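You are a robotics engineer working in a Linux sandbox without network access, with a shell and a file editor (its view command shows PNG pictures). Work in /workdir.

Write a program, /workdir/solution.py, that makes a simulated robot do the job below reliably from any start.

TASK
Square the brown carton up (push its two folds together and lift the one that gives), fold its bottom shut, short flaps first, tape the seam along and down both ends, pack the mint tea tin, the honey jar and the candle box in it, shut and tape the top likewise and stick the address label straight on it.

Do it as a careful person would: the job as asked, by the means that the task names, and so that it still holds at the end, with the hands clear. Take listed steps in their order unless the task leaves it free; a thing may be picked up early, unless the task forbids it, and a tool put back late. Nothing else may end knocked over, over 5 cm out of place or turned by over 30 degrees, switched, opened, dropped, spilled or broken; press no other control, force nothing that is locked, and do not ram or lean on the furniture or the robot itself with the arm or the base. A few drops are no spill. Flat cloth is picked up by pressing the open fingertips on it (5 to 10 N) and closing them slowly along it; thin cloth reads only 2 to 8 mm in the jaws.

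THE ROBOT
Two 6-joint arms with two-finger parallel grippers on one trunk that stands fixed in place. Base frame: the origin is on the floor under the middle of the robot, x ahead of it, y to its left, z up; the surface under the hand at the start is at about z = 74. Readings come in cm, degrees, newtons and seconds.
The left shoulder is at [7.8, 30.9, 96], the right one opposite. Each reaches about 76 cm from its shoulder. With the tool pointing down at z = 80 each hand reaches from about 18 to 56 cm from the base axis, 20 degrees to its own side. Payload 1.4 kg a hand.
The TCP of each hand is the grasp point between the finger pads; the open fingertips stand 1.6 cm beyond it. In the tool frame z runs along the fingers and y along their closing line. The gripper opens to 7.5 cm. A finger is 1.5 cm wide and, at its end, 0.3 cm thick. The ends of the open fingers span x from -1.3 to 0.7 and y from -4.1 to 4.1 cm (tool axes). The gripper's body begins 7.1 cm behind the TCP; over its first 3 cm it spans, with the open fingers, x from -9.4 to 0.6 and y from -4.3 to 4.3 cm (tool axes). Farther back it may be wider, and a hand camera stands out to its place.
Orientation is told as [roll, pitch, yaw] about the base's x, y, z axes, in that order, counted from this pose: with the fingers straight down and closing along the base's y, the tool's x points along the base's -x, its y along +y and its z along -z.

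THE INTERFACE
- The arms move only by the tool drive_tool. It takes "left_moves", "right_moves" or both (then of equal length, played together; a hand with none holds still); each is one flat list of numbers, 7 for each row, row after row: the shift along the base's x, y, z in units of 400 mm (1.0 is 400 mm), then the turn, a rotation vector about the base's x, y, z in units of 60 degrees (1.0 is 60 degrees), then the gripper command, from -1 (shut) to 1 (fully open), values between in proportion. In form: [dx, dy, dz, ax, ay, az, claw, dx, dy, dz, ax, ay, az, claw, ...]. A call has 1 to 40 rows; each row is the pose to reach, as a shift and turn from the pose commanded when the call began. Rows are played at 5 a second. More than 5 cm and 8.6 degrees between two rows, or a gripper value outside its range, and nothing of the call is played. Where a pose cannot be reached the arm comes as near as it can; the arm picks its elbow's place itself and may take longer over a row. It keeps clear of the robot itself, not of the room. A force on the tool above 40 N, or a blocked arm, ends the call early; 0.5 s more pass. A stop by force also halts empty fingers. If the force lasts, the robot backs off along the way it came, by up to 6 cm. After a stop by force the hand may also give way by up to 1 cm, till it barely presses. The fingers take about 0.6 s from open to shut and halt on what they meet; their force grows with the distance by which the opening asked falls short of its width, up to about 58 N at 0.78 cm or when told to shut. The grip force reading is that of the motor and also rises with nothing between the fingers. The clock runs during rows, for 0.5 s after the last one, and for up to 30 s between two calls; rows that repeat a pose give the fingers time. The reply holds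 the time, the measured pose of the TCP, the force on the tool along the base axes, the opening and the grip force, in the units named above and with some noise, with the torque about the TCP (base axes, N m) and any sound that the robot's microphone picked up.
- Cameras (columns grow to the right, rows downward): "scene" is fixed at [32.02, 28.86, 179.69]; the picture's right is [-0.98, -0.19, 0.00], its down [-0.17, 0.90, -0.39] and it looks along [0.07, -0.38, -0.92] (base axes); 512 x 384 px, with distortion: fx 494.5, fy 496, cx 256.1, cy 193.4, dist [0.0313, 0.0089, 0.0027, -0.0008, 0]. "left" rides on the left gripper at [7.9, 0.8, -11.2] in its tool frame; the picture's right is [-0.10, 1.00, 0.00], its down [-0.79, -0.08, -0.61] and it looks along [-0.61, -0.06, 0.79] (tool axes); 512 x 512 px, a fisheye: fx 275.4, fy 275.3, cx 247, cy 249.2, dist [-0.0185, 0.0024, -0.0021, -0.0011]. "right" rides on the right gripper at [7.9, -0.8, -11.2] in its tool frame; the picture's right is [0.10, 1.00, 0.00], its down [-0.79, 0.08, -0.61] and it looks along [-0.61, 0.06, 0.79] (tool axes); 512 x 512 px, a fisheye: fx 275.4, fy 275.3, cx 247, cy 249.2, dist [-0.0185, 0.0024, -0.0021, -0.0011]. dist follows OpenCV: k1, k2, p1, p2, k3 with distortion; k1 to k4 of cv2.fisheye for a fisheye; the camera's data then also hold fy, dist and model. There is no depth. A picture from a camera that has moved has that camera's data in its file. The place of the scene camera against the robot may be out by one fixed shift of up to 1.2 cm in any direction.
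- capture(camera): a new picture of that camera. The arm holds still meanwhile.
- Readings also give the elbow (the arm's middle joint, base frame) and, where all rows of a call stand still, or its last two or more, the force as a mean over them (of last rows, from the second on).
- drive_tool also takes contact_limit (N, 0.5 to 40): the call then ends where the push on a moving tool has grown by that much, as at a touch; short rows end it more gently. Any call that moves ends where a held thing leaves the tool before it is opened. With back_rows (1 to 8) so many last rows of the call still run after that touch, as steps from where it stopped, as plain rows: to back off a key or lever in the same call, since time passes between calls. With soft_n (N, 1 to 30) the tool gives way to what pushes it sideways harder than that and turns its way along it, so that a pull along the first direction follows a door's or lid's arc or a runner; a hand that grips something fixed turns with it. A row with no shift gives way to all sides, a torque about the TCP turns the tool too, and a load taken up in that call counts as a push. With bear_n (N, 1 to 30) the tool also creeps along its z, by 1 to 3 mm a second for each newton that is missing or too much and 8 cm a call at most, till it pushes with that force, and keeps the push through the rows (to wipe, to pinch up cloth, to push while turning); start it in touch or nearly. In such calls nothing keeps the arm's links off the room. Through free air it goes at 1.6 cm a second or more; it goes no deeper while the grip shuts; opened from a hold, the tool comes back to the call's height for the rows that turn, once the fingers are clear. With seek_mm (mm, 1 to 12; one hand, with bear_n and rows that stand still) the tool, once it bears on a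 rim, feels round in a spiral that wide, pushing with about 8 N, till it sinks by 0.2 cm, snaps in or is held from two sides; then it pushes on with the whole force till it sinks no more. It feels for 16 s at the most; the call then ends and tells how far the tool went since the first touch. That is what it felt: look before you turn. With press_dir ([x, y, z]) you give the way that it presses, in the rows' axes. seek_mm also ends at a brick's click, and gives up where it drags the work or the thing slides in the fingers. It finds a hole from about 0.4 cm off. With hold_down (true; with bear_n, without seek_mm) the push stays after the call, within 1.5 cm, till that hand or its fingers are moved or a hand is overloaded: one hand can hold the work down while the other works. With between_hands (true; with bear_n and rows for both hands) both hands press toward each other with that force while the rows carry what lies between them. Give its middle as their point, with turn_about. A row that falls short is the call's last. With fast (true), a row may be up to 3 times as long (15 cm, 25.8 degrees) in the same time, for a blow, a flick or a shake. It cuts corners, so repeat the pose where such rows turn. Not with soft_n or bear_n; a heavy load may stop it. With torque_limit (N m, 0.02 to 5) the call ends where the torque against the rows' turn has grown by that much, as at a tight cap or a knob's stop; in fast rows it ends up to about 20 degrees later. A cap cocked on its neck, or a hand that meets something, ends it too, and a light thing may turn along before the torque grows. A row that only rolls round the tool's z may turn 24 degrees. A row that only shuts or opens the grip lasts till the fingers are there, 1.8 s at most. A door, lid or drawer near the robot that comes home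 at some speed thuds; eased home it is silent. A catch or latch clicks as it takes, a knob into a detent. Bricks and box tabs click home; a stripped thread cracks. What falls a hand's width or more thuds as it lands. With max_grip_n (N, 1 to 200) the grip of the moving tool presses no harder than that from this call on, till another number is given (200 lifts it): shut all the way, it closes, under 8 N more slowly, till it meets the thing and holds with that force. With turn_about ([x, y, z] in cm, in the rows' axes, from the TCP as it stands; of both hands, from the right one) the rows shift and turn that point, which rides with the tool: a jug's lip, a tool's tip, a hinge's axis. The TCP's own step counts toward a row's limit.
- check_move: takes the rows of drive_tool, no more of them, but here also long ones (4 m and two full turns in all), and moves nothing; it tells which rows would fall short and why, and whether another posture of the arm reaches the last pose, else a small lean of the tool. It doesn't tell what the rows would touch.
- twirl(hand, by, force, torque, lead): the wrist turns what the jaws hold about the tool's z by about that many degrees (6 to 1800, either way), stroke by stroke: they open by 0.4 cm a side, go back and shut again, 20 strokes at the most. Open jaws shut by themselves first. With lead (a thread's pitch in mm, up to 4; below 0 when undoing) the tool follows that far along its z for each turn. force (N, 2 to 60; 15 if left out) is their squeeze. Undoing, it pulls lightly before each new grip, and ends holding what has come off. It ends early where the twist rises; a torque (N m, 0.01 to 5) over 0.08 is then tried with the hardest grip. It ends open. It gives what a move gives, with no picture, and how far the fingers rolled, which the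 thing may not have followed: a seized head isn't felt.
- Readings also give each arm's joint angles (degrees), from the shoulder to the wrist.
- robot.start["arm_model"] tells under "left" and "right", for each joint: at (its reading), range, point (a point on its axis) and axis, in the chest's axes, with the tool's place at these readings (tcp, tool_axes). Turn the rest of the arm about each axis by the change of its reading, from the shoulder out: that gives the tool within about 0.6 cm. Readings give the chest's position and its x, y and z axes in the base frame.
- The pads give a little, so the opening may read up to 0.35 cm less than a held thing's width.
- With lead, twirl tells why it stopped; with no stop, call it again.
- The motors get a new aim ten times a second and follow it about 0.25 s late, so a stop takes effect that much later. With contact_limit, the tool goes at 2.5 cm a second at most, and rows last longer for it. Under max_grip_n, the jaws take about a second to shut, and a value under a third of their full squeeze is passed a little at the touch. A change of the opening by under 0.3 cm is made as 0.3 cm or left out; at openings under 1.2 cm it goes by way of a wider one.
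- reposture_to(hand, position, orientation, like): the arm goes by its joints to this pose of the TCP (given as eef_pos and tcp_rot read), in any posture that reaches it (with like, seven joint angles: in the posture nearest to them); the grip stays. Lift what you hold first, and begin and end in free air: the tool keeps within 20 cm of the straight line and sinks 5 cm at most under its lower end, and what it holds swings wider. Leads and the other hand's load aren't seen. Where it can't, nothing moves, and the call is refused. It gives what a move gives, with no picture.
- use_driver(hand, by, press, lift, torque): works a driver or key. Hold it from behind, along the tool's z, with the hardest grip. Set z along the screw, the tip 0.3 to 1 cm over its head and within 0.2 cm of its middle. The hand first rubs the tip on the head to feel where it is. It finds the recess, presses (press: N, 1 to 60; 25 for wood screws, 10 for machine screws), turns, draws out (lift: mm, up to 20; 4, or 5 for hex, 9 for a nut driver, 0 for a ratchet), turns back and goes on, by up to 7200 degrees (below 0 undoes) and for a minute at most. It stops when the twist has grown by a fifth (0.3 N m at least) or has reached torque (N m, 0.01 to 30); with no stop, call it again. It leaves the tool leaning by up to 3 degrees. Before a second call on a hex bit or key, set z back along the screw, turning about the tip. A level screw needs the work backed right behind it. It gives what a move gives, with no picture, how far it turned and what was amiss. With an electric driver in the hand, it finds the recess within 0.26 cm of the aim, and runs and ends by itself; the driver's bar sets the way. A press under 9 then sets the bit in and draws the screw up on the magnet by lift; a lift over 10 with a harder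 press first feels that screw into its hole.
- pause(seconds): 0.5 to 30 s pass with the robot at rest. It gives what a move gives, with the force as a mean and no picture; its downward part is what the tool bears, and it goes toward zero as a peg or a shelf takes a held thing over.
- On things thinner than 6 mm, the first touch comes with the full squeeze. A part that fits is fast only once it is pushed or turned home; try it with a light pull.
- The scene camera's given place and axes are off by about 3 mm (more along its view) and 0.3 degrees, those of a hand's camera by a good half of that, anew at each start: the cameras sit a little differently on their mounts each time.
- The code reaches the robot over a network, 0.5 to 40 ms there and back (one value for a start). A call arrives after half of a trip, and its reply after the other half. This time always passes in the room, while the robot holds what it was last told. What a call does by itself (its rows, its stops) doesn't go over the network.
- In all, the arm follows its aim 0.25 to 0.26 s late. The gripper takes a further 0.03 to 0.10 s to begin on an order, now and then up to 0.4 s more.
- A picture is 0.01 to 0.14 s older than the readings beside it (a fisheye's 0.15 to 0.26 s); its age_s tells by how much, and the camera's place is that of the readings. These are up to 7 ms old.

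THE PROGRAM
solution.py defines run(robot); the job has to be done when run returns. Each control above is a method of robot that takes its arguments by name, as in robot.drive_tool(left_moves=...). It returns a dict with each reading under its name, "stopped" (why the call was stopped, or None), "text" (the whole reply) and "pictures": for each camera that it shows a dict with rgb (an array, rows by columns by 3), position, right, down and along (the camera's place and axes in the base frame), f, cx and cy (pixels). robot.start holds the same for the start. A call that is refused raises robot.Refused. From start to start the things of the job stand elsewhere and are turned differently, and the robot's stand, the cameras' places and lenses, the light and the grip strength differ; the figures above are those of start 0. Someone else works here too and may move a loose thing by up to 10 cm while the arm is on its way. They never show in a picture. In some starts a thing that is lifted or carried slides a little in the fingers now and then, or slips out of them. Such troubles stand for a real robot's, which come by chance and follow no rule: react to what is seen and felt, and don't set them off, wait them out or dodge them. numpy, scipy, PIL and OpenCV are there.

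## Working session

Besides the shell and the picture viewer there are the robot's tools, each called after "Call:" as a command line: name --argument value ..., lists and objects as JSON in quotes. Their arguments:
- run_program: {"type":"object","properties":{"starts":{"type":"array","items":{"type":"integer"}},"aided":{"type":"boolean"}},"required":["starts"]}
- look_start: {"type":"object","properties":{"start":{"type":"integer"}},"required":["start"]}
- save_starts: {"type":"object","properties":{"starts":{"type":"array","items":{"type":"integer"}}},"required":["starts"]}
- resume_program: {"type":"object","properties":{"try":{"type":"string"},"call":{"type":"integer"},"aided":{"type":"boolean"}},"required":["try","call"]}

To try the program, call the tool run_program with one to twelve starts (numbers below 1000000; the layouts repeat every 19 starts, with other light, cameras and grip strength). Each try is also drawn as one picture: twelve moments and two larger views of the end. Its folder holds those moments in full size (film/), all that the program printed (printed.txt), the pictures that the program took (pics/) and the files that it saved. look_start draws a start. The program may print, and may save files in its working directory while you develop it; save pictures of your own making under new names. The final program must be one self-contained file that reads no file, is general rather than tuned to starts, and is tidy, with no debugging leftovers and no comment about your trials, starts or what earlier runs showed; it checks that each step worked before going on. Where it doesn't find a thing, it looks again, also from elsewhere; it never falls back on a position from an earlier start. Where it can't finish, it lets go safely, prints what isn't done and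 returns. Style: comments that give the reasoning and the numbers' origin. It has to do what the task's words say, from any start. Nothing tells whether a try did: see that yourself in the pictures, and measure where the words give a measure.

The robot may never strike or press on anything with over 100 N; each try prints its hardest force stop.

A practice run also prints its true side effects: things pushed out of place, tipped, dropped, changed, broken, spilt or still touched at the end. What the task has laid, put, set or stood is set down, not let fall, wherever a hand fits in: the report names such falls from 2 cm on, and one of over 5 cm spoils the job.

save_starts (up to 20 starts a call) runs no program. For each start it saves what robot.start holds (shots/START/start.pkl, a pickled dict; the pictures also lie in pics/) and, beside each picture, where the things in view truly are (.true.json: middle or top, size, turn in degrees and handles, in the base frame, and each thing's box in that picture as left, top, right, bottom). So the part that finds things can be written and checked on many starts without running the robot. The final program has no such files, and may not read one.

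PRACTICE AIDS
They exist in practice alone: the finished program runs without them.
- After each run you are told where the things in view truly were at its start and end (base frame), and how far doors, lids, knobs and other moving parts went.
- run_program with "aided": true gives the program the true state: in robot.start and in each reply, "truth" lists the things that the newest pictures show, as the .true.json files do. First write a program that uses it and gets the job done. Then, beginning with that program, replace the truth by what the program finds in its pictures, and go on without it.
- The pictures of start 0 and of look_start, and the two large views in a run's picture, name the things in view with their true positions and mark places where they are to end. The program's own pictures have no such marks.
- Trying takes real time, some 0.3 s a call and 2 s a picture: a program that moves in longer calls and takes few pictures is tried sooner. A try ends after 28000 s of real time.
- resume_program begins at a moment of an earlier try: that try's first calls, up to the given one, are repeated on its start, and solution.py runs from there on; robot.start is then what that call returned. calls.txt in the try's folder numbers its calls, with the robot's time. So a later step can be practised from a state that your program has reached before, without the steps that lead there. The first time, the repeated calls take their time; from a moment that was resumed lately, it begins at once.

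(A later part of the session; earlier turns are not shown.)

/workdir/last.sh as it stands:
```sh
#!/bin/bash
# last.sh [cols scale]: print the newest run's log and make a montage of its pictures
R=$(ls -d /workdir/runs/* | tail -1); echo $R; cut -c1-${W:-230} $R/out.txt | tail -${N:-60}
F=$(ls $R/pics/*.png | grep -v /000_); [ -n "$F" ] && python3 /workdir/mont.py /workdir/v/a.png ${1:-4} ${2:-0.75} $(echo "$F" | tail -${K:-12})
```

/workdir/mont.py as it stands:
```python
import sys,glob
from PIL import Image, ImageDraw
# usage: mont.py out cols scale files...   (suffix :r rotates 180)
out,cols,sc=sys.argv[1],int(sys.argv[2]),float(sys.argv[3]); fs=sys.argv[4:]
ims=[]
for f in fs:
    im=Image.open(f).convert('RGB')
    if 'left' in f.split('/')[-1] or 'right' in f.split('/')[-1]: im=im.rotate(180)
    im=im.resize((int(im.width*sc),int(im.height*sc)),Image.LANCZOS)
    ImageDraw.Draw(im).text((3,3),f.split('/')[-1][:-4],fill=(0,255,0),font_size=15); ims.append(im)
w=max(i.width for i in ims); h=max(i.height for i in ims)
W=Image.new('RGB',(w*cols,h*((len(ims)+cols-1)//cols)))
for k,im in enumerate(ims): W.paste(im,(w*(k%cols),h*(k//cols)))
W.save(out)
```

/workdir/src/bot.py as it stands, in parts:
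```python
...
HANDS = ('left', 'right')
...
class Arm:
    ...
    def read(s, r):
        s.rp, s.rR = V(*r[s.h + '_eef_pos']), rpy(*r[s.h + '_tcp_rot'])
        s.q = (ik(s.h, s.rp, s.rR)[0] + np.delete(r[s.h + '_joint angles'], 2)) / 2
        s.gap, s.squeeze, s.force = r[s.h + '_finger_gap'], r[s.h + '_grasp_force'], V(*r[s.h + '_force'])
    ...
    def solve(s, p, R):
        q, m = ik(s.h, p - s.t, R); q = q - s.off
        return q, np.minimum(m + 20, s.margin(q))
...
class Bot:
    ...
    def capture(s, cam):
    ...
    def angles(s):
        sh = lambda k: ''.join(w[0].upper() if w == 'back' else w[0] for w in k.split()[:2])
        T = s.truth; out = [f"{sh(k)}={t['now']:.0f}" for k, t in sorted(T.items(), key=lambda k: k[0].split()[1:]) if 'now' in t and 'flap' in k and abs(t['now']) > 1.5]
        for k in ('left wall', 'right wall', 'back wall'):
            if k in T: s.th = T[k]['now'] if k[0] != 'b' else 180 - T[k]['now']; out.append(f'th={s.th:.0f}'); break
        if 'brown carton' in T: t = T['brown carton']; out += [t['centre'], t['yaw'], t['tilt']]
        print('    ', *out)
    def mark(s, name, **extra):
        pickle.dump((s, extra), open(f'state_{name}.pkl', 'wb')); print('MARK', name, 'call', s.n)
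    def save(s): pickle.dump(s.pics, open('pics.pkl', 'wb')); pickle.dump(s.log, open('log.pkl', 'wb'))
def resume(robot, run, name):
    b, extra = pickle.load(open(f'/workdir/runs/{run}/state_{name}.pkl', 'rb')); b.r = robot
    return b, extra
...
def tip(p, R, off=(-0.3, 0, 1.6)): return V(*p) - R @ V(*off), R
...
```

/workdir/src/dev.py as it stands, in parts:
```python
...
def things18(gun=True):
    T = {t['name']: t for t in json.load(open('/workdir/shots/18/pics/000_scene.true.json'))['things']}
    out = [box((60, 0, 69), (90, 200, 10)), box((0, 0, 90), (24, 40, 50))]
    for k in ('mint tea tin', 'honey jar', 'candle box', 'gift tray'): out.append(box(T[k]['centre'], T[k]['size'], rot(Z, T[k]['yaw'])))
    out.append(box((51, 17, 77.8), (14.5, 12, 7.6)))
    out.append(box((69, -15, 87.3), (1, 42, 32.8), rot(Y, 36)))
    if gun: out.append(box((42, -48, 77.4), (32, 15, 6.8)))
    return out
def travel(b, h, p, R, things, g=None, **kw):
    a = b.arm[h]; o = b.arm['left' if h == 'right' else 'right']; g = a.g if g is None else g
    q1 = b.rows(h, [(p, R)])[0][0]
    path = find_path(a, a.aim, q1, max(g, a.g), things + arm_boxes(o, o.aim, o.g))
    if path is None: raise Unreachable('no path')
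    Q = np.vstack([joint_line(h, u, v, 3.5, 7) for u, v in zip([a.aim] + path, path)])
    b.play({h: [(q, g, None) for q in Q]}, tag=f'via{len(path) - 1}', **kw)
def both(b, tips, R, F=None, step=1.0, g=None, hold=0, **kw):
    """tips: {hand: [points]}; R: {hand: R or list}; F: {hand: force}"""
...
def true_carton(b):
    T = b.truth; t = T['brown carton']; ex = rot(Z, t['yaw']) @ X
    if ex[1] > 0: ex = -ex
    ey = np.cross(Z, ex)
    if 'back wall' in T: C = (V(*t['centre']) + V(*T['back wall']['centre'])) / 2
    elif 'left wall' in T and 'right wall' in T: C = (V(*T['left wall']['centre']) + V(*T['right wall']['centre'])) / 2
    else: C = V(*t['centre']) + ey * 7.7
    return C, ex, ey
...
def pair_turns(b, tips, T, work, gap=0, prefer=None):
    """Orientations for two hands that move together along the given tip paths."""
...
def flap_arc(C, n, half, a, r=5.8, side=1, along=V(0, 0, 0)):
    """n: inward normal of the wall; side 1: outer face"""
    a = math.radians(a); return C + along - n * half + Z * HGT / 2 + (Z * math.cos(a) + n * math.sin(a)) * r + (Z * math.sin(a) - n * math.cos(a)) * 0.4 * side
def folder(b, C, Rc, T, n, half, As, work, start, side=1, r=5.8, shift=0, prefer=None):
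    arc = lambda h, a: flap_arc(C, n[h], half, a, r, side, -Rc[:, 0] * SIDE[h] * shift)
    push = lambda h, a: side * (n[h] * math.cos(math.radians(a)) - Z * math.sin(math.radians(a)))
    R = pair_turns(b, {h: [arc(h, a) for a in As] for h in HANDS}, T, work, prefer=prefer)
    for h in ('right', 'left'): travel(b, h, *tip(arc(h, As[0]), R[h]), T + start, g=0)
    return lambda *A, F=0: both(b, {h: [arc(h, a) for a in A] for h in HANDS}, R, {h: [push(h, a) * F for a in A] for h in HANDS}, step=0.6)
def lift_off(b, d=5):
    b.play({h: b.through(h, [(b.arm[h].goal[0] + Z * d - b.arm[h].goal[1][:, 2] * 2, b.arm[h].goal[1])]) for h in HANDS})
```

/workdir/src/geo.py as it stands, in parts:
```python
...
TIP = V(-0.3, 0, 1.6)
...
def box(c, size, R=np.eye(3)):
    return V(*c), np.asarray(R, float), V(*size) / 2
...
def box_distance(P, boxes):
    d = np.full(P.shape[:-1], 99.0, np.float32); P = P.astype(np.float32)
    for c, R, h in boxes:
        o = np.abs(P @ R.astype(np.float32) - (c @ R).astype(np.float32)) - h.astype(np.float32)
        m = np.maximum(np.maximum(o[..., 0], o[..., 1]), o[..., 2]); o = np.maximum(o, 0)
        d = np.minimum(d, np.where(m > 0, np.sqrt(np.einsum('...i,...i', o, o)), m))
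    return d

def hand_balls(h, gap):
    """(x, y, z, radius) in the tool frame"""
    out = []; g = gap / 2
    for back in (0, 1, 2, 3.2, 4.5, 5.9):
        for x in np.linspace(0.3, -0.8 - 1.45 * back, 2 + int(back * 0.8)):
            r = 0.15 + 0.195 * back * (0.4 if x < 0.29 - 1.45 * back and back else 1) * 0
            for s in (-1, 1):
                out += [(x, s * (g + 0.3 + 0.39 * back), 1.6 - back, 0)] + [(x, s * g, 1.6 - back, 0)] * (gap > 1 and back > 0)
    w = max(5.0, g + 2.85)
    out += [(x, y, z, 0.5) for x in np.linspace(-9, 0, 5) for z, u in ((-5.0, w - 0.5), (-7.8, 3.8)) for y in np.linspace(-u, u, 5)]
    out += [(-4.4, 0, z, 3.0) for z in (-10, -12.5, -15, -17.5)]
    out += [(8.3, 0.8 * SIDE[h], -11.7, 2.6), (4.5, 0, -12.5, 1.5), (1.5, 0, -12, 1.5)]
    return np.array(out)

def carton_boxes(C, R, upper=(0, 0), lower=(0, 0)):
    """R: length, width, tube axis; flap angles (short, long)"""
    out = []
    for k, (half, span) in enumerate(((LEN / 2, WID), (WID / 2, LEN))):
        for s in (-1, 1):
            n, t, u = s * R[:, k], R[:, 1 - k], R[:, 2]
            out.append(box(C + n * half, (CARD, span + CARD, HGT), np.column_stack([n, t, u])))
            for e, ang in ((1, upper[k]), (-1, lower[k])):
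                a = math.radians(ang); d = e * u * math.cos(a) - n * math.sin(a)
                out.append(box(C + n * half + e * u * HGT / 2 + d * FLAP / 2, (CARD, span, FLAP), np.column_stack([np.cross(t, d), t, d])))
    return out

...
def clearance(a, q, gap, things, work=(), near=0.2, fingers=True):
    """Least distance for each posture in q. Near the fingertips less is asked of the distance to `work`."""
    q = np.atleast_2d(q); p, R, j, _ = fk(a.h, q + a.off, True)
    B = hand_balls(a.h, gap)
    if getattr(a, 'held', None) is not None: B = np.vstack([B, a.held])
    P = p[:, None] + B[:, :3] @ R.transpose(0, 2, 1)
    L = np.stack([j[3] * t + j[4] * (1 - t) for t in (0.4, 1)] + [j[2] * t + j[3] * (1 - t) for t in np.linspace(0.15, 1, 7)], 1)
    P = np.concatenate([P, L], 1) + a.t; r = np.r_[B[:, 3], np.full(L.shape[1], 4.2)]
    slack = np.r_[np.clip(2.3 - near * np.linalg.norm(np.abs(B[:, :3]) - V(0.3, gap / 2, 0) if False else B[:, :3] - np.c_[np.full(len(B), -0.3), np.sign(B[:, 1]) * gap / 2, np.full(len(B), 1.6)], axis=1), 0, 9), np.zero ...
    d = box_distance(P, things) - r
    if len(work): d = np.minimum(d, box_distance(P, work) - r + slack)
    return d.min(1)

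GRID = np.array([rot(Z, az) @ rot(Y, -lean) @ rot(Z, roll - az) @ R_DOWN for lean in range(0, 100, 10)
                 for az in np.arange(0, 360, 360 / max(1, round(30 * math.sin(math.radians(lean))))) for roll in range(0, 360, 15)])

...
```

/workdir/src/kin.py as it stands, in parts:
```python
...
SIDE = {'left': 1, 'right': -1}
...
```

View /workdir/v/a.png

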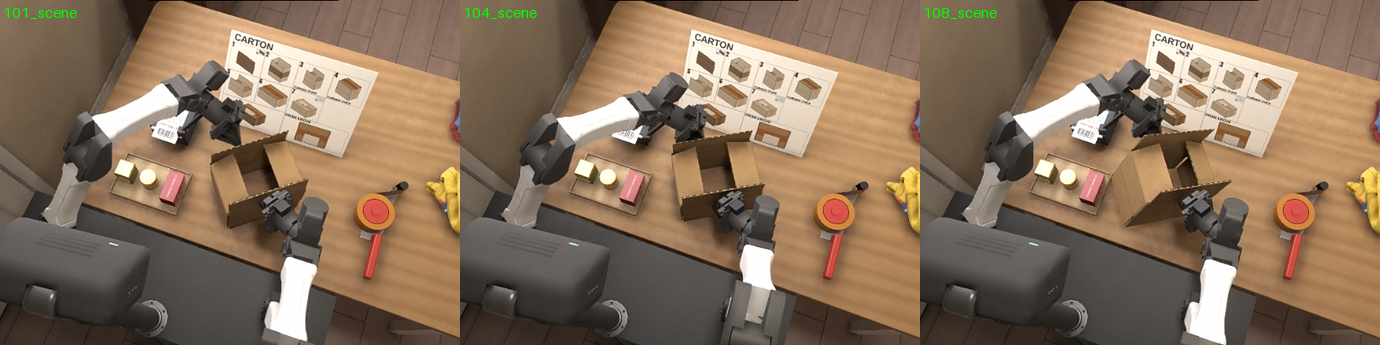

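```bash
cd /workdir; cat > src/exp.py <<'EOF'
from dev import *
def run(robot):
    b, _ = resume(robot, '030_start18', 'short')
    try:
        T = things18(); C, ex, ey = true_carton(b); Rc = np.column_stack([ex, ey, Z])
        As = (45, 90, 125, 155); go = folder(b, C, Rc, T, {'left': ex, 'right': -ex}, 11.2, As, [carton_boxes(C, Rc, (max(a, 0), -1)) for a in As], [])
        go(60, 75, 90, F=3); go(105, 120, F=4); go(135, 150, F=4); go(155, F=4)
        robot.pause(seconds=8); b.n += 1
        go(140, 120, 100, 80, 65); b.capture('scene'); b.angles(); b.mark('short')
        if min(b.truth[k + ' bottom flap']['now'] for k in HANDS) < 84: return
        C, ex, ey = true_carton(b); Rc = np.column_stack([ex, ey, Z]); lift_off(b)
        As = (-22, 20, 60, 90)
        go = folder(b, C, Rc, T, {'left': -ey, 'right': ey}, 7.7, As, [carton_boxes(C, Rc, (90, max(a, 0))) for a in As], carton_boxes(C, Rc, (85, 0)), r=5.3)
        go(-3); go(8, F=3); go(20, F=4); go(35, F=4); b.capture('scene'); go(50, 65, F=4); go(80, 90, F=4)
        b.capture('scene'); robot.pause(seconds=8); b.n += 1; b.mark('held')
        go(75, 60, 45, 30); b.capture('scene'); b.angles(); b.mark('long')
    finally: b.save()
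EOF
```

```text
(no output)
```

Call:
resume_program --try "030_start18" --call 68 --aided true

```text
start 18: the program ran to its end; ended at 164 s after 9 calls; force stops 0; side effects: none; picture: runs/032_start18/film.png
truly, at the start (base frame, cm): brown carton middle [40.7, -8.1, 74.2], turned -85.0 degrees; mint tea tin middle [31.5, 24.4, 78.0], turned -90.0 degrees; brown carton inside top [36.5, -8.5, 81.8], turned -85.0 degrees; honey jar middle [31.5, 17.0, 77.8], turned -90.0 degrees; candle box middle [31.5, 9.6, 77.1], turned 0.0 degrees; address label middle [49.4, 17.0, 81.5], turned -90.0 degrees; brown carton front bottom flap middle [32.1, -8.8, 74.2], turned to 0.0 degrees (shut 90.0, open 0.0); brown carton left bottom flap middle [32.2, -5.3, 74.8], turned to 0.0 degrees (shut 90.0, open 0.0); brown carton left wall middle [40.4, -4.6, 74.8], turned to 2.0 degrees (shut 90.0, open 0.0); brown carton back bottom flap middle [33.3, -23.8, 75.1], turned to 0.0 degrees (shut 90.0, open 0.0); brown carton back wall middle [41.9, -23.1, 75.1], turned to 178.0 degrees (shut 90.0, open 0.0); brown carton left top flap middle [48.7, -4.0, 74.8], turned to 0.0 degrees (shut 90.0, open 0.0); brown carton front top flap middle [49.3, -7.4, 74.2], turned to 0.0 degrees (shut 90.0, open 0.0); brown carton back top flap middle [50.5, -22.4, 75.1], turned to 0.0 degrees (shut 90.0, open 0.0); gift tray middle [31.5, 17.0, 74.7], turned -90.0 degrees; leaflet middle [69.0, -15.0, 87.3], turned -90.0 degrees
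truly, at the end (base frame, cm): brown carton middle [30.4, -16.0, 86.4], turned -64.0 degrees; brown carton inside top [37.3, -12.7, 90.6], turned -64.0 degrees; honey jar middle [31.5, 17.0, 77.8], turned -90.0 degrees; candle box middle [31.5, 9.6, 77.1], turned 0.0 degrees; address label middle [49.4, 17.0, 81.5], turned -90.0 degrees; brown carton right bottom flap middle [40.9, -19.8, 92.1], turned to 70.6 degrees (shut 90.0, open 0.0); brown carton left bottom flap middle [34.1, -6.3, 90.2], turned to 99.1 degrees (shut 90.0, open 0.0); brown carton front bottom flap middle [30.3, -16.0, 95.0], turned to -1.5 degrees (shut 90.0, open 0.0); brown carton left wall middle [32.7, -2.9, 86.4], turned to 87.5 degrees (shut 90.0, open 0.0); brown carton right wall middle [42.3, -23.1, 86.4], turned to 87.5 degrees (shut 90.0, open 0.0); brown carton back bottom flap middle [44.6, -9.9, 95.0], turned to -1.5 degrees (shut 90.0, open 0.0); brown carton back wall middle [44.5, -10.0, 86.4], turned to 92.5 degrees (shut 90.0, open 0.0); brown carton left top flap middle [32.7, -3.0, 78.2], turned to 1.4 degrees (shut 90.0, open 0.0); brown carton right top flap middle [42.3, -23.1, 78.2], turned to -0.0 degrees (shut 90.0, open 0.0); brown carton front top flap middle [30.5, -16.0, 77.8], turned to 1.0 degrees (shut 90.0, open 0.0); brown carton back top flap middle [44.5, -10.0, 77.8], turned to 1.3 degrees (shut 90.0, open 0.0)
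truly, parts that move: brown carton front bottom flap turns from 90 (shut) to 0 (open) degrees: 0 at the start, -1.5 to 0 on the way, -1.5 at the end; brown carton left bottom flap turns from 90 (shut) to 0 (open) degrees: 0 at the start, 0 to 165.5 on the way, 99.1 at the end; brown carton left wall turns from 90 (shut) to 0 (open) degrees: 2 at the start, 2 to 87.5 on the way, 87.5 at the end; brown carton back bottom flap turns from 90 (shut) to 0 (open) degrees: 0 at the start, -1.5 to 0 on the way, -1.5 at the end; brown carton back wall turns from 90 (shut) to 0 (open) degrees: 178 at the start, 92.5 to 178 on the way, 92.5 at the end; brown carton left top flap turns from 90 (shut) to 0 (open) degrees: 0 at the start, 0 to 1.4 on the way, 1.4 at the end; brown carton front top flap turns from 90 (shut) to 0 (open) degrees: 0 at the start, 0 to 1 on the way, 1 at the end; brown carton back top flap turns from 90 (shut) to 0 (open) degrees: 0 at the start, 0 to 1.7 on the way, 1.3 at the end
wall 36
```

```bash
cd /workdir; N=90 K=3 ./last.sh 3 0.9
```

```text
/workdir/runs/032_start18
  turn left [ 0.02 -0.24 -0.97] [-0.35  0.91 -0.23] margin 12 clear 1.7
  turn right [-0.01  0.74 -0.67] [-0.88 -0.32 -0.34] margin 27 clear 1.0
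[69] via0 r 40.5 -20.9 96.6 e -0.0 -0.1 -0.1 r -1 -1 1 F -5 1 -1
[70] via1 l 34.1 -5.7 97.1 e 0.0 0.0 -0.2 r 0 -0 0 F -5 7 -4
[71]  l 35.0 -7.5 93.1 e 0.1 0.1 -0.6 r 1 0 0 F 1 -1 4
[71]  r 39.6 -19.1 92.6 e -0.0 -0.2 -0.6 r -1 0 -0 F -0 -1 4
     lb=93 rb=96 th=87 [30.4, -16.0, 86.4] -64.0 90
[72]  l 34.7 -7.0 90.1 e 0.1 0.4 -0.3 r 1 -0 1 F 6 -7 3
[72]  r 39.9 -19.7 89.6 e 0.2 -0.3 -0.1 r -1 -0 -0 F -2 0 7
     rb=119 lb=128 th=87 [30.4, -16.0, 86.4] -64.0 90
[73]  l 33.9 -5.2 87.9 e -0.3 0.5 -0.4 r 1 1 -0 F 5 -8 2
[73]  r 40.7 -21.4 87.3 e -0.3 1.1 2.3 r 3 2 -1 F -7 7 11
     lb=166 rb=116 th=87 [30.6, -16.2, 86.6] -64.0 90
[74]  l 33.7 -4.8 87.6 e -0.1 0.0 -0.1 r 0 0 -0 F 6 -8 2
[74]  r 40.9 -21.8 87.1 e -0.4 1.4 2.6 r 4 3 -1 F -6 7 11
     lb=165 rb=115 th=87 [30.6, -16.2, 86.6] -64.0 90
[76]  l 34.7 -6.9 95.5 e 0.2 0.1 -0.2 r 0 0 0 F 1 -2 -2
[76]  r 39.9 -19.8 95.0 e -0.0 0.5 0.3 r 2 1 0 F -0 1 -2
     rb=71 lb=99 th=88 [30.4, -16.0, 86.4] -64.0 90
     rb=71 lb=99 th=88 [30.4, -16.0, 86.4] -64.0 90
MARK short call 77
```

View /workdir/v/a.png

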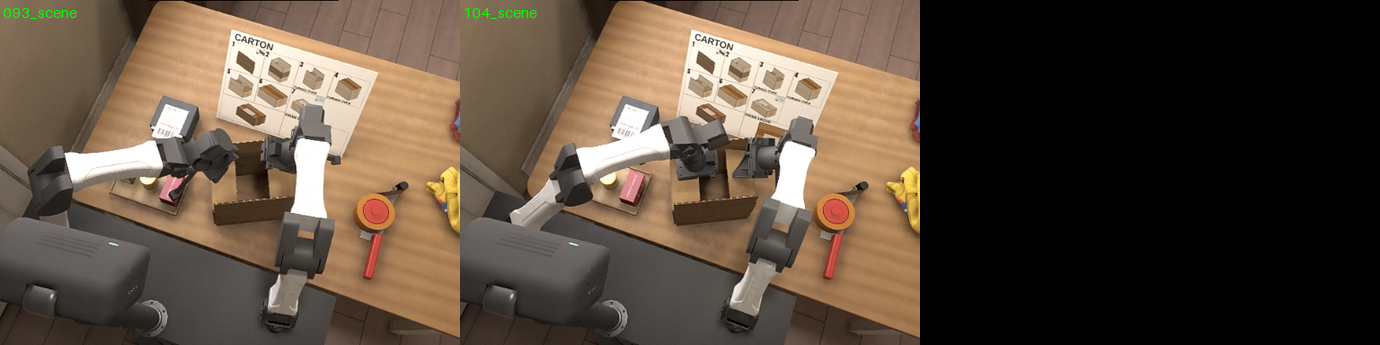

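```bash
cd /workdir; cat > src/exp.py <<'EOF'
from dev import *
def run(robot):
    b, _ = resume(robot, '032_start18', 'short')
    try:
        T = things18(); C, ex, ey = true_carton(b); Rc = np.column_stack([ex, ey, Z])
        As = (60, 90, 125, 155); go = folder(b, C, Rc, T, {'left': ex, 'right': -ex}, 11.2, As, [carton_boxes(C, Rc, (max(a, 0), -1)) for a in As], [], prefer=lambda h, Rs: -5 * Rs[:, 2, 2])
        go(75, 90, F=3); go(105, 120, F=3); go(135, 150, F=3)
        robot.pause(seconds=8); b.n += 1
        go(140, 120, 100, 80, 65); b.capture('scene'); b.angles(); b.mark('short')
        if min(b.truth[k + ' bottom flap']['now'] for k in HANDS) < 84: return
        C, ex, ey = true_carton(b); Rc = np.column_stack([ex, ey, Z]); lift_off(b)
        As = (-22, 20, 60, 90)
        go = folder(b, C, Rc, T, {'left': -ey, 'right': ey}, 7.7, As, [carton_boxes(C, Rc, (90, max(a, 0))) for a in As], carton_boxes(C, Rc, (85, 0)), r=5.3)
        go(-3); go(8, F=3); go(20, F=4); go(35, F=4); go(50, 65, F=4); go(80, 90, F=4)
        b.capture('scene'); robot.pause(seconds=8); b.n += 1; b.mark('held')
        go(75, 60, 45, 30); b.capture('scene'); b.angles(); b.mark('long')
    finally: b.save()
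EOF
cat > t.py <<'EOF'
import sys,time; sys.path.insert(0,'src')
from dev import *
b,_=resume(None,'032_start18','short'); T=things18(); C, ex, ey = true_carton(b); Rc = np.column_stack([ex, ey, Z])
n={'left':ex,'right':-ex}
for As in ((60,90,125,155),(90,125,155),(-20,30,90)):
    pair_turns(b,{h:[flap_arc(C,n[h],11.2,a) for a in As] for h in HANDS},T,[carton_boxes(C,Rc,(max(a,0),-1)) for a in As],prefer=lambda h, Rs: -5 * Rs[:, 2, 2])
EOF
python3 t.py
```

```text
  turn left [-0.06 -0.64 -0.76] [ 0.89  0.3  -0.33] margin 17 clear 1.1
  turn right [ 0.05  0.15 -0.99] [ 0.32 -0.94 -0.13] margin 29 clear 1.9
  turn left [-0.06 -0.64 -0.76] [ 0.89  0.3  -0.33] margin 17 clear 1.1
  turn right [ 0.05  0.15 -0.99] [ 0.32 -0.94 -0.13] margin 31 clear 1.9
  turn left [ 0.18 -0.6  -0.78] [-0.25  0.74 -0.63] margin 55 clear 2.0
  turn right [-0.06  0.26 -0.96] [-0.41  0.87  0.26] margin 14 clear 2.0
```

```bash
cd /workdir; cat >> src/geo.py <<'EOF'

def track(a, points, gap, things, work=(), prefer=None, at=TIP, stiff=1.0, cands=GRID):
    """One tool orientation for each point, changing smoothly (shortest path over a grid of orientations)."""
    each = lambda v, i: v[i] if len(v) and isinstance(v[0], list) else v
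    layers = []
    for i, P in enumerate(points):
        q, m = a.solve(P - cands @ at, cands); ok = np.flatnonzero(m > 1)
        if not len(ok): return None, 0, 0
        q, m = q[ok], m[ok]; c = clearance(a, q, gap, each(things, i), each(work, i))
        loss = np.maximum(2 - m / 6, 0) ** 2 + 9 * np.maximum(2 - c, 0) ** 2 - (0 if prefer is None else prefer(cands[ok]))
        keep = np.argsort(loss)[:700]; ok, q, m, c, loss = ok[keep], q[keep], m[keep], c[keep], loss[keep]; back = None
        if layers:
            _, q0, _, _, l0, _ = layers[-1]
            step = l0[None] + stiff * ((q * q).sum(1)[:, None] + (q0 * q0).sum(1)[None] - 2 * q @ q0.T) / 900
            back = step.argmin(1); loss = loss + step.min(1)
        layers.append((ok, q, m, c, loss, back))
    k = layers[-1][4].argmin(); out = []
    for ok, q, m, c, loss, back in layers[::-1]:
        out.append((cands[ok[k]], m[k], c[k])); k = None if back is None else back[k]
    Rs, ms, cs = zip(*out[::-1])
    return list(Rs), min(ms), min(cs)
EOF
cat >> src/dev.py <<'EOF'
from scipy.spatial.transform import Slerp
def folder(b, C, Rc, T, n, half, As, work, start, side=1, r=5.8, prefer=None, dry=False):
    arc = lambda h, a: flap_arc(C, n[h], half, a, r, side)
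    push = lambda h, a: side * (n[h] * math.cos(math.radians(a)) - Z * math.sin(math.radians(a)))
    S = {}
    for h in HANDS:
        wall = [box(C + n[h] * 9.5 + Z * 12, (21, 30, 30), np.column_stack([n[h], np.cross(Z, n[h]), Z]))]
        Rs, m, c = track(b.arm[h], [arc(h, a) for a in As], 0, T, [w + wall for w in work], prefer)
        print('  turn', h, [R[:, 2].round(2).tolist() for R in Rs[::len(Rs) - 1]], Rs[0][:, 0], 'margin %.0f clear %.1f' % (m, c))
        i = np.argsort(As); S[h] = Slerp(np.array(As)[i], Rot.from_matrix(np.array(Rs)[i]))
    turn = lambda h, a: S[h](np.clip(a, min(As), max(As))).as_matrix()
    if dry: return
    for h in ('right', 'left'): travel(b, h, *tip(arc(h, As[0]), turn(h, As[0])), T + start, g=0)
    return lambda *A, F=0: both(b, {h: [arc(h, a) for a in A] for h in HANDS}, {h: [turn(h, a) for a in A] for h in HANDS}, {h: [push(h, a) * F for a in A] for h in HANDS}, step=0.6)
EOF
cat > t.py <<'EOF'
import sys,time; sys.path.insert(0,'src')
from dev import *
b,_=resume(None,'032_start18','short'); T=things18(); C, ex, ey = true_carton(b); Rc = np.column_stack([ex, ey, Z])
t=time.time()
for As in ((60,90,120,152),(-20,20,60,90,120,152)):
    folder(b, C, Rc, T, {'left': ex, 'right': -ex}, 11.2, As, [carton_boxes(C, Rc, (max(a, 0), -1)) for a in As], [], dry=True); print(time.time()-t)
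As = (-22, 20, 60, 90)
folder(b, C, Rc, T, {'left': -ey, 'right': ey}, 7.7, As, [carton_boxes(C, Rc, (90, max(a, 0))) for a in As], [], r=5.3, dry=True)
EOF
python3 t.py; sed -i 's/As = (60, 90, 125, 155)/As = (60, 90, 120, 152)/; s/, prefer=lambda h, Rs: -5 \* Rs\[:, 2, 2\])/)/' src/exp.py
```

```text
  turn left [[0.16, -0.75, -0.64], [0.33, -0.37, -0.87]] [-0.19  0.62 -0.76] margin 60 clear 1.1
  turn right [[-0.26, 0.59, -0.77], [-0.21, 0.92, -0.34]] [ 0.17 -0.75 -0.64] margin 8 clear 1.2
0.5360136032104492
  turn left [[0.16, -0.75, -0.64], [0.33, -0.37, -0.87]] [-0.19  0.62 -0.76] margin 53 clear 1.1
  turn right [[-0.05, 0.5, -0.87], [-0.21, 0.92, -0.34]] [ 0.24 -0.83 -0.49] margin 8 clear 1.2
1.340517282485962
  turn left [[-0.1, -0.86, -0.5], [-0.26, -0.72, -0.64]] [-0.74  0.4  -0.53] margin 17 clear 1.9
  turn right [[0.35, 0.68, -0.64], [0.35, 0.68, -0.64]] [ 0.59 -0.7  -0.41] margin 23 clear 2.0
```

```bash
cd /workdir; python3 - <<'EOF'
g=open('src/geo.py').read()
i=g.index('def hand_balls'); j=g.index('def carton_boxes')
g=g[:i]+'''def hand_balls(h, gap):
    """(x, y, z, radius) in the tool frame"""
    out = []; g = gap / 2
    for back in (0, 1, 2, 3.2, 4.5, 5.9):
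        thick, wide = 0.3 + 0.39 * back, 1.1 + 1.45 * back
        out += [(x, s * (g + thick), 1.6 - back, 0) for x in np.linspace(0.3, 0.3 - wide, 2 + int(back * 0.5)) for s in (-1, 1)]
        r, ys = (0.9 * thick, [0]) if gap < 1 else (thick / 2, [-g - thick / 2, g + thick / 2])
        out += [(x, y, 1.6 - back, r) for x in np.linspace(0.3 - r, 0.3 - wide + 1.8 * r, 3) for y in ys if back]
    w = max(5.0, g + 2.85)
    out += [(x, y, z, 0.8) for x in np.linspace(-8.7, -0.3, 5) for z, u in ((-5.3, w - 0.8), (-7.5, 3.5)) for y in np.linspace(-u, u, 5)]
    out += [(-4.4, 0, z, 3.0) for z in (-10, -12.5, -15, -17.5)]
    out += [(8.3, 0.8 * SIDE[h], -11.7, 2.6), (4.5, 0, -12.5, 1.5), (1.5, 0, -12, 1.5)]
    return np.array(out)

'''+g[j:]
i=g.index('    slack = np.r_'); j=g.index('    return d.min(1)')
g=g[:i]+'''    d = box_distance(P, things) - r
    if len(work):
        far = np.hypot(np.hypot(B[:, 0] - TIP[0], np.abs(B[:, 1]) - gap / 2), B[:, 2] - TIP[2]); far = np.r_[far, np.full(L.shape[1], 30)]
        w = box_distance(P, work) - r + 0.3 * (far < 3)
        d = np.minimum(d, np.where(far < 1.5, 9, w * np.maximum(1, 10 / np.maximum(far, 1))))
'''+g[j:]
open('src/geo.py','w').write(g)
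d=open('src/dev.py').read().replace("n[h] * 9.5 + Z * 12","n[h] * 11 + Z * 12"); open('src/dev.py','w').write(d)
EOF
python3 t.py
```

```text
  turn left [[0.16, -0.62, -0.77], [-0.11, -0.33, -0.94]] [-0.2   0.74 -0.64] margin 33 clear 0.6
  turn right [[-0.26, 0.59, -0.77], [0.11, 0.33, -0.94]] [ 0.17 -0.75 -0.64] margin 9 clear 0.6
0.790679931640625
  turn left [[0.16, -0.62, -0.77], [-0.11, -0.33, -0.94]] [-0.2   0.74 -0.64] margin 33 clear 0.6
  turn right [[-0.05, 0.5, -0.87], [0.11, 0.33, -0.94]] [ 0.24 -0.83 -0.49] margin 9 clear 0.6
1.7179327011108398
  turn left [[-0.1, -0.86, -0.5], [-0.26, -0.72, -0.64]] [-0.55  0.47 -0.69] margin 19 clear 2.1
  turn right [[0.33, 0.37, -0.87], [0.33, 0.37, -0.87]] [ 0.53 -0.84 -0.15] margin 38 clear 2.0
```

Call:
resume_program --try "032_start18" --call 77 --aided true

```text
start 18: the program ran to its end; ended at 187 s after 8 calls; force stops 0; side effects: none; picture: runs/033_start18/film.png
truly, at the start (base frame, cm): brown carton middle [40.7, -8.1, 74.2], turned -85.0 degrees; mint tea tin middle [31.5, 24.4, 78.0], turned -90.0 degrees; brown carton inside top [36.5, -8.5, 81.8], turned -85.0 degrees; honey jar middle [31.5, 17.0, 77.8], turned -90.0 degrees; candle box middle [31.5, 9.6, 77.1], turned 0.0 degrees; address label middle [49.4, 17.0, 81.5], turned -90.0 degrees; brown carton front bottom flap middle [32.1, -8.8, 74.2], turned to 0.0 degrees (shut 90.0, open 0.0); brown carton left bottom flap middle [32.2, -5.3, 74.8], turned to 0.0 degrees (shut 90.0, open 0.0); brown carton left wall middle [40.4, -4.6, 74.8], turned to 2.0 degrees (shut 90.0, open 0.0); brown carton back bottom flap middle [33.3, -23.8, 75.1], turned to 0.0 degrees (shut 90.0, open 0.0); brown carton back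 wall middle [41.9, -23.1, 75.1], turned to 178.0 degrees (shut 90.0, open 0.0); brown carton left top flap middle [48.7, -4.0, 74.8], turned to 0.0 degrees (shut 90.0, open 0.0); brown carton front top flap middle [49.3, -7.4, 74.2], turned to 0.0 degrees (shut 90.0, open 0.0); brown carton back top flap middle [50.5, -22.4, 75.1], turned to 0.0 degrees (shut 90.0, open 0.0); gift tray middle [31.5, 17.0, 74.7], turned -90.0 degrees; leaflet middle [69.0, -15.0, 87.3], turned -90.0 degrees
truly, at the end (base frame, cm): brown carton middle [30.4, -15.9, 86.4], turned -65.0 degrees; mint tea tin middle [31.5, 24.4, 78.0], turned -90.0 degrees; brown carton inside top [37.3, -12.6, 90.6], turned -65.0 degrees; honey jar middle [31.5, 17.0, 77.8], turned -90.0 degrees; candle box middle [31.5, 9.6, 77.1], turned 0.0 degrees; address label middle [49.4, 17.0, 81.5], turned -90.0 degrees; brown carton right bottom flap middle [40.8, -19.5, 90.4], turned to 96.1 degrees (shut 90.0, open 0.0); brown carton left bottom flap middle [34.1, -6.3, 90.2], turned to 99.1 degrees (shut 90.0, open 0.0); brown carton left wall middle [32.7, -2.8, 86.4], turned to 87.4 degrees (shut 90.0, open 0.0); brown carton right wall middle [42.3, -23.0, 86.4], turned to 87.4 degrees (shut 90.0, open 0.0); brown carton front bottom flap middle [30.3, -16.0, 95.0], turned to -1.5 degrees (shut 90.0, open 0.0); brown carton back bottom flap middle [44.6, -9.9, 95.0], turned to -1.5 degrees (shut 90.0, open 0.0); brown carton back wall middle [44.5, -9.9, 86.4], turned to 92.6 degrees (shut 90.0, open 0.0); brown carton left top flap middle [32.7, -2.9, 78.2], turned to 1.4 degrees (shut 90.0, open 0.0); brown carton right top flap middle [42.3, -23.0, 78.2], turned to -0.0 degrees (shut 90.0, open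 0.0); brown carton front top flap middle [30.5, -15.9, 77.8], turned to 1.0 degrees (shut 90.0, open 0.0)
truly, parts that move: brown carton front bottom flap turns from 90 (shut) to 0 (open) degrees: 0 at the start, -1.5 to 0 on the way, -1.5 at the end; brown carton left bottom flap turns from 90 (shut) to 0 (open) degrees: 0 at the start, 0 to 165.5 on the way, 99.1 at the end; brown carton left wall turns from 90 (shut) to 0 (open) degrees: 2 at the start, 2 to 87.5 on the way, 87.4 at the end; brown carton back bottom flap turns from 90 (shut) to 0 (open) degrees: 0 at the start, -1.5 to 0 on the way, -1.5 at the end; brown carton back wall turns from 90 (shut) to 0 (open) degrees: 178 at the start, 92.5 to 178 on the way, 92.6 at the end; brown carton left top flap turns from 90 (shut) to 0 (open) degrees: 0 at the start, 0 to 1.4 on the way, 1.4 at the end; brown carton front top flap turns from 90 (shut) to 0 (open) degrees: 0 at the start, 0 to 1 on the way, 1 at the end; brown carton back top flap turns from 90 (shut) to 0 (open) degrees: 0 at the start, 0 to 1.7 on the way, 1.3 at the end
EXC
wall 29
```

```bash
cd /workdir; N=90 K=3 ./last.sh 3 0.9
```

```text
/workdir/runs/033_start18
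  turn left [[0.16, -0.62, -0.77], [-0.11, -0.33, -0.94]] [-0.2   0.74 -0.64] margin 33 clear 0.6
  turn right [[-0.26, 0.59, -0.77], [0.11, 0.33, -0.94]] [ 0.17 -0.75 -0.64] margin 9 clear 0.6
[78] via0 r 40.7 -19.9 95.5 e -0.0 -0.0 -0.1 r -0 0 -1 F -6 -0 -2
[79] via0 l 34.3 -6.0 95.5 e -0.5 0.8 -0.4 r 2 2 1 F 3 -3 1
[80]  l 34.8 -6.9 92.6 e -0.5 0.7 -1.1 r 2 1 0 F 0 0 3
[80]  r 40.3 -19.0 92.6 e -0.0 -0.1 -0.1 r -0 1 -0 F -0 -2 4
     lb=104 rb=92 th=87 [30.4, -16.0, 86.4] -64.0 90
[81]  l 34.5 -6.4 89.7 e -0.4 0.8 -1.0 r 2 1 0 F -1 -1 3
[81]  r 40.6 -19.3 89.9 e -0.2 0.0 -0.1 r -0 1 -1 F 5 1 2
     lb=138 rb=124 th=87 [30.4, -16.0, 86.4] -64.0 90
[82]  l 34.0 -5.0 87.8 e -0.1 0.4 -0.5 r 1 0 0 F -3 2 0
[82]  r 40.9 -21.0 87.8 e -0.3 -0.0 -0.2 r -0 1 0 F 4 1 1
     lb=160 rb=156 th=87 [30.4, -16.0, 86.4] -64.0 90
[84]  l 34.5 -6.3 95.0 e 0.1 0.0 -0.1 r 0 0 0 F -2 0 -3
[84]  r 40.6 -19.7 95.0 e 0.0 0.0 -0.0 r -0 -0 0 F -5 1 -1
     rb=96 lb=99 th=87 [30.4, -15.9, 86.4] -65.0 90
     rb=96 lb=99 th=87 [30.4, -15.9, 86.4] -65.0 90
MARK short call 85
Traceback (most recent call last):
  File "solution.py", line 6, in run
    try: exp.run(robot)
         ~~~~~~~^^^^^^^
  File "/workdir/src/exp.py", line 11, in run
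    C, ex, ey = true_carton(b); Rc = np.column_stack([ex, ey, Z]); lift_off(b)
                                                                   ~~~~~~~~^^^
  File "/workdir/src/dev.py", line 73, in lift_off
    b.play({h: b.through(h, [(b.arm[h].goal[0] + Z * d - b.arm[h].goal[1][:, 2] * 2, b.arm[h].goal[1])]) for h in HANDS})
               ~~~~~~~~~^^^^^^^^^^^^^^^^^^^^^^^^^^^^^^^^^^^^^^^^^^^^^^^^^^^^^^^^^^^^^^^^^^^^^^^^^^^^^^^^
  File "/workdir/src/bot.py", line 112, in through
    return s.rows(h, out, g, F)
           ~~~~~~^^^^^^^^^^^^^^
  File "/workdir/src/bot.py", line 106, in rows
    if m < 0: raise Unreachable(f'{h} cannot reach {p} {to_rpy(R)} q={q}')
              ^^^^^^^^^^^^^^^^^^^^^^^^^^^^^^^^^^^^^^^^^^^^^^^^^^^^^^^^^^^^
bot.Unreachable: right cannot reach [ 41.11 -20.84 101.58] [  7.22 -39.45 102.41] q=[   5.8    23.36   69.71   91.28   54.99 -102.54]
```

View /workdir/v/a.png

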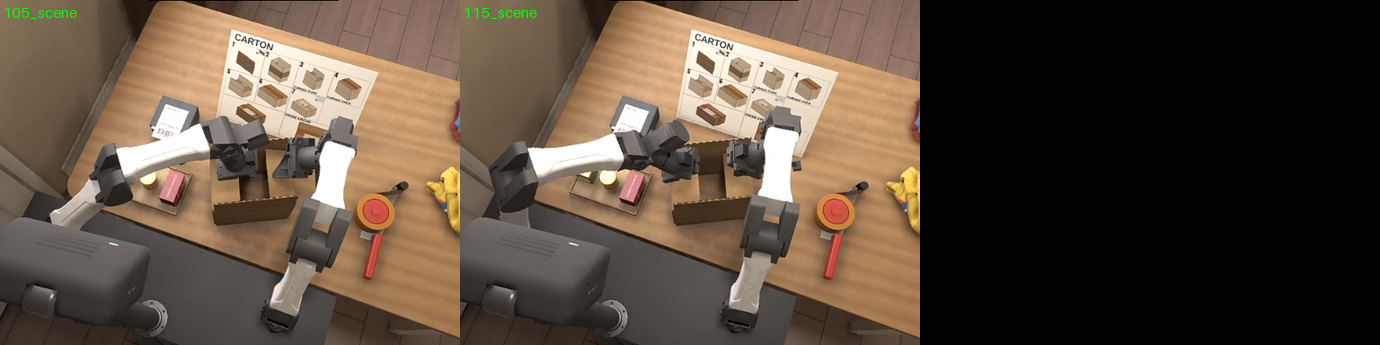

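```bash
cd /workdir; cat > src/exp.py <<'EOF'
from dev import *
def run(robot):
    b, _ = resume(robot, '033_start18', 'short')
    try:
        T = things18(); C, ex, ey = true_carton(b); Rc = np.column_stack([ex, ey, Z])
        As = (-25, 20, 60, 90)
        go = folder(b, C, Rc, T, {'left': -ey, 'right': ey}, 7.7, As, [carton_boxes(C, Rc, (90, max(a, 0))) for a in As], carton_boxes(C, Rc, (90, 0)), r=5.3)
        go(-3); go(8, F=3); go(20, F=4); go(35, F=4); go(50, 65, F=4); go(80, 90, F=4)
        b.capture('scene'); robot.pause(seconds=8); b.n += 1; b.mark('held')
        go(75, 60, 45, 30); b.capture('scene'); b.angles(); b.mark('long')
    finally: b.save()
EOF
```

```text
(no output)
```

Call:
resume_program --try "033_start18" --call 85 --aided true

```text
start 18: the program ran to its end; ended at 217 s after 12 calls; force stops 0; side effects: none; picture: runs/034_start18/film.png
truly, at the start (base frame, cm): brown carton middle [40.7, -8.1, 74.2], turned -85.0 degrees; mint tea tin middle [31.5, 24.4, 78.0], turned -90.0 degrees; brown carton inside top [36.5, -8.5, 81.8], turned -85.0 degrees; honey jar middle [31.5, 17.0, 77.8], turned -90.0 degrees; candle box middle [31.5, 9.6, 77.1], turned 0.0 degrees; address label middle [49.4, 17.0, 81.5], turned -90.0 degrees; brown carton front bottom flap middle [32.1, -8.8, 74.2], turned to 0.0 degrees (shut 90.0, open 0.0); brown carton left bottom flap middle [32.2, -5.3, 74.8], turned to 0.0 degrees (shut 90.0, open 0.0); brown carton left wall middle [40.4, -4.6, 74.8], turned to 2.0 degrees (shut 90.0, open 0.0); brown carton back bottom flap middle [33.3, -23.8, 75.1], turned to 0.0 degrees (shut 90.0, open 0.0); brown carton back wall middle [41.9, -23.1, 75.1], turned to 178.0 degrees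 (shut 90.0, open 0.0); brown carton left top flap middle [48.7, -4.0, 74.8], turned to 0.0 degrees (shut 90.0, open 0.0); brown carton front top flap middle [49.3, -7.4, 74.2], turned to 0.0 degrees (shut 90.0, open 0.0); brown carton back top flap middle [50.5, -22.4, 75.1], turned to 0.0 degrees (shut 90.0, open 0.0); gift tray middle [31.5, 17.0, 74.7], turned -90.0 degrees; leaflet middle [69.0, -15.0, 87.3], turned -90.0 degrees
truly, at the end (base frame, cm): brown carton middle [26.6, -18.2, 86.4], turned -60.0 degrees; mint tea tin middle [31.5, 24.4, 78.0], turned -90.0 degrees; brown carton inside top [33.2, -14.3, 90.6], turned -60.0 degrees; honey jar middle [31.5, 17.0, 77.8], turned -90.0 degrees; candle box middle [31.5, 9.6, 77.1], turned 0.0 degrees; address label middle [49.4, 17.0, 81.5], turned -90.0 degrees; brown carton back bottom flap middle [40.1, -11.0, 95.0], turned to 1.4 degrees (shut 90.0, open 0.0); brown carton front bottom flap middle [29.2, -16.6, 93.5], turned to 52.8 degrees (shut 90.0, open 0.0); brown carton left bottom flap middle [29.5, -8.2, 90.2], turned to 98.9 degrees (shut 90.0, open 0.0); brown carton right bottom flap middle [37.2, -20.9, 90.5], turned to 94.9 degrees (shut 90.0, open 0.0); brown carton back wall middle [40.2, -11.0, 86.4], turned to 92.6 degrees (shut 90.0, open 0.0); brown carton left wall middle [27.8, -4.9, 86.4], turned to 87.4 degrees (shut 90.0, open 0.0); brown carton right wall middle [39.0, -24.2, 86.4], turned to 87.4 degrees (shut 90.0, open 0.0); brown carton back top flap middle [40.2, -11.0, 77.8], turned to -0.3 degrees (shut 90.0, open 0.0); brown carton front top flap middle [26.7, -18.1, 77.8], turned to 1.7 degrees (shut 90.0, open 0.0); brown carton left top flap middle [27.8, -5.0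, 78.2], turned to 1.4 degrees (shut 90.0, open 0.0)
truly, parts that move: brown carton front bottom flap turns from 90 (shut) to 0 (open) degrees: 0 at the start, -1.5 to 90.5 on the way, 52.8 at the end; brown carton left bottom flap turns from 90 (shut) to 0 (open) degrees: 0 at the start, 0 to 160.9 on the way, 98.9 at the end; brown carton left wall turns from 90 (shut) to 0 (open) degrees: 2 at the start, 2 to 87.5 on the way, 87.4 at the end; brown carton back bottom flap turns from 90 (shut) to 0 (open) degrees: 0 at the start, -1.5 to 9.9 on the way, 1.4 at the end; brown carton back wall turns from 90 (shut) to 0 (open) degrees: 178 at the start, 92.5 to 178 on the way, 92.6 at the end; brown carton left top flap turns from 90 (shut) to 0 (open) degrees: 0 at the start, 0 to 1.4 on the way, 1.4 at the end; brown carton front top flap turns from 90 (shut) to 0 (open) degrees: 0 at the start, 0 to 6.6 on the way, 1.7 at the end; brown carton back top flap turns from 90 (shut) to 0 (open) degrees: 0 at the start, -2.1 to 2.2 on the way, -0.3 at the end
wall 37
```

```bash
cd /workdir; N=90 K=2 ./last.sh 3 0.9
```

```text
/workdir/runs/034_start18
  turn left [[-0.1, -0.86, -0.5], [-0.26, -0.72, -0.64]] [-0.55  0.47 -0.69] margin 19 clear 2.0
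  turn right [[0.46, 0.2, -0.87], [0.46, 0.2, -0.87]] [-0.28  0.96  0.08] margin 12 clear 2.4
[86] via1 r 27.3 -17.3 97.2 e -1.0 -0.4 -0.9 r -2 3 1 F 2 -1 2
[87] via2 l 46.8 -7.0 96.4 e -0.4 0.4 -1.0 r 2 2 0 F 1 -0 1
[88]  l 45.0 -7.9 97.2 e -0.1 -0.2 -0.0 r -0 0 -0 F 7 -3 0
[88]  r 29.0 -16.5 97.9 e -0.1 -0.1 -0.1 r -0 0 0 F -1 -3 -2
     lb=99 rb=96 th=87 [30.5, -15.9, 86.5] -65.0 90
[89]  l 44.1 -8.4 97.3 e 0.1 0.1 -0.2 r 0 0 -0 F 10 -2 1
[89]  r 30.0 -16.0 97.9 e -0.2 -0.4 -0.3 r -1 1 0 F -4 -5 -2
     fb=8 Bb=6 lb=99 rb=96 th=87 [30.5, -15.9, 86.4] -64.0 90
[90]  l 43.1 -8.9 97.2 e 0.8 0.5 -0.1 r 0 -1 1 F 13 -2 3
[90]  r 31.0 -15.6 97.7 e -0.6 -0.5 -0.2 r -1 1 1 F -7 -8 1
     fb=15 Bb=9 lb=99 rb=96 Bt=2 th=87 [30.5, -15.8, 86.4] -64.0 90
[91]  l 42.0 -9.4 96.5 e 2.0 0.7 -0.2 r 1 -4 3 F -3 8 1
[91]  r 32.1 -15.0 97.2 e -0.9 -0.5 -0.5 r -1 2 1 F -7 -7 2
     fb=28 Bb=10 lb=99 rb=96 Bt=2 th=87 [30.6, -15.8, 86.4] -64.0 90
[92]  l 40.5 -10.2 94.5 e 3.6 0.9 -0.7 r 2 -7 3 F -2 7 1
[92]  r 33.9 -14.2 95.2 e -1.4 -0.6 -0.7 r -1 4 1 F -4 -4 7
     fb=67 Bb=6 lb=99 rb=96 Bt=-2 ft=5 th=87 [29.9, -16.1, 86.4] -64.0 90
[93]  l 39.9 -10.5 92.5 e 4.1 1.4 -0.1 r 0 -7 3 F 2 7 7
[93]  r 34.5 -14.0 93.0 e -1.5 -0.6 -0.3 r -1 3 1 F -6 -5 12
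     fb=90 lb=99 rb=95 ft=7 th=87 [29.8, -16.2, 86.4] -64.0 90
MARK held call 95
[96]  l 42.4 -9.2 96.8 e -0.1 -0.1 0.1 r -0 1 -0 F 9 -4 1
[96]  r 31.7 -15.2 97.4 e 0.1 0.1 0.1 r 0 -0 0 F 1 0 -3
     fb=53 lb=99 rb=95 ft=2 th=87 [26.6, -18.2, 86.4] -60.0 90
     fb=53 lb=99 rb=95 ft=2 th=87 [26.6, -18.2, 86.4] -60.0 90
MARK long call 97
```

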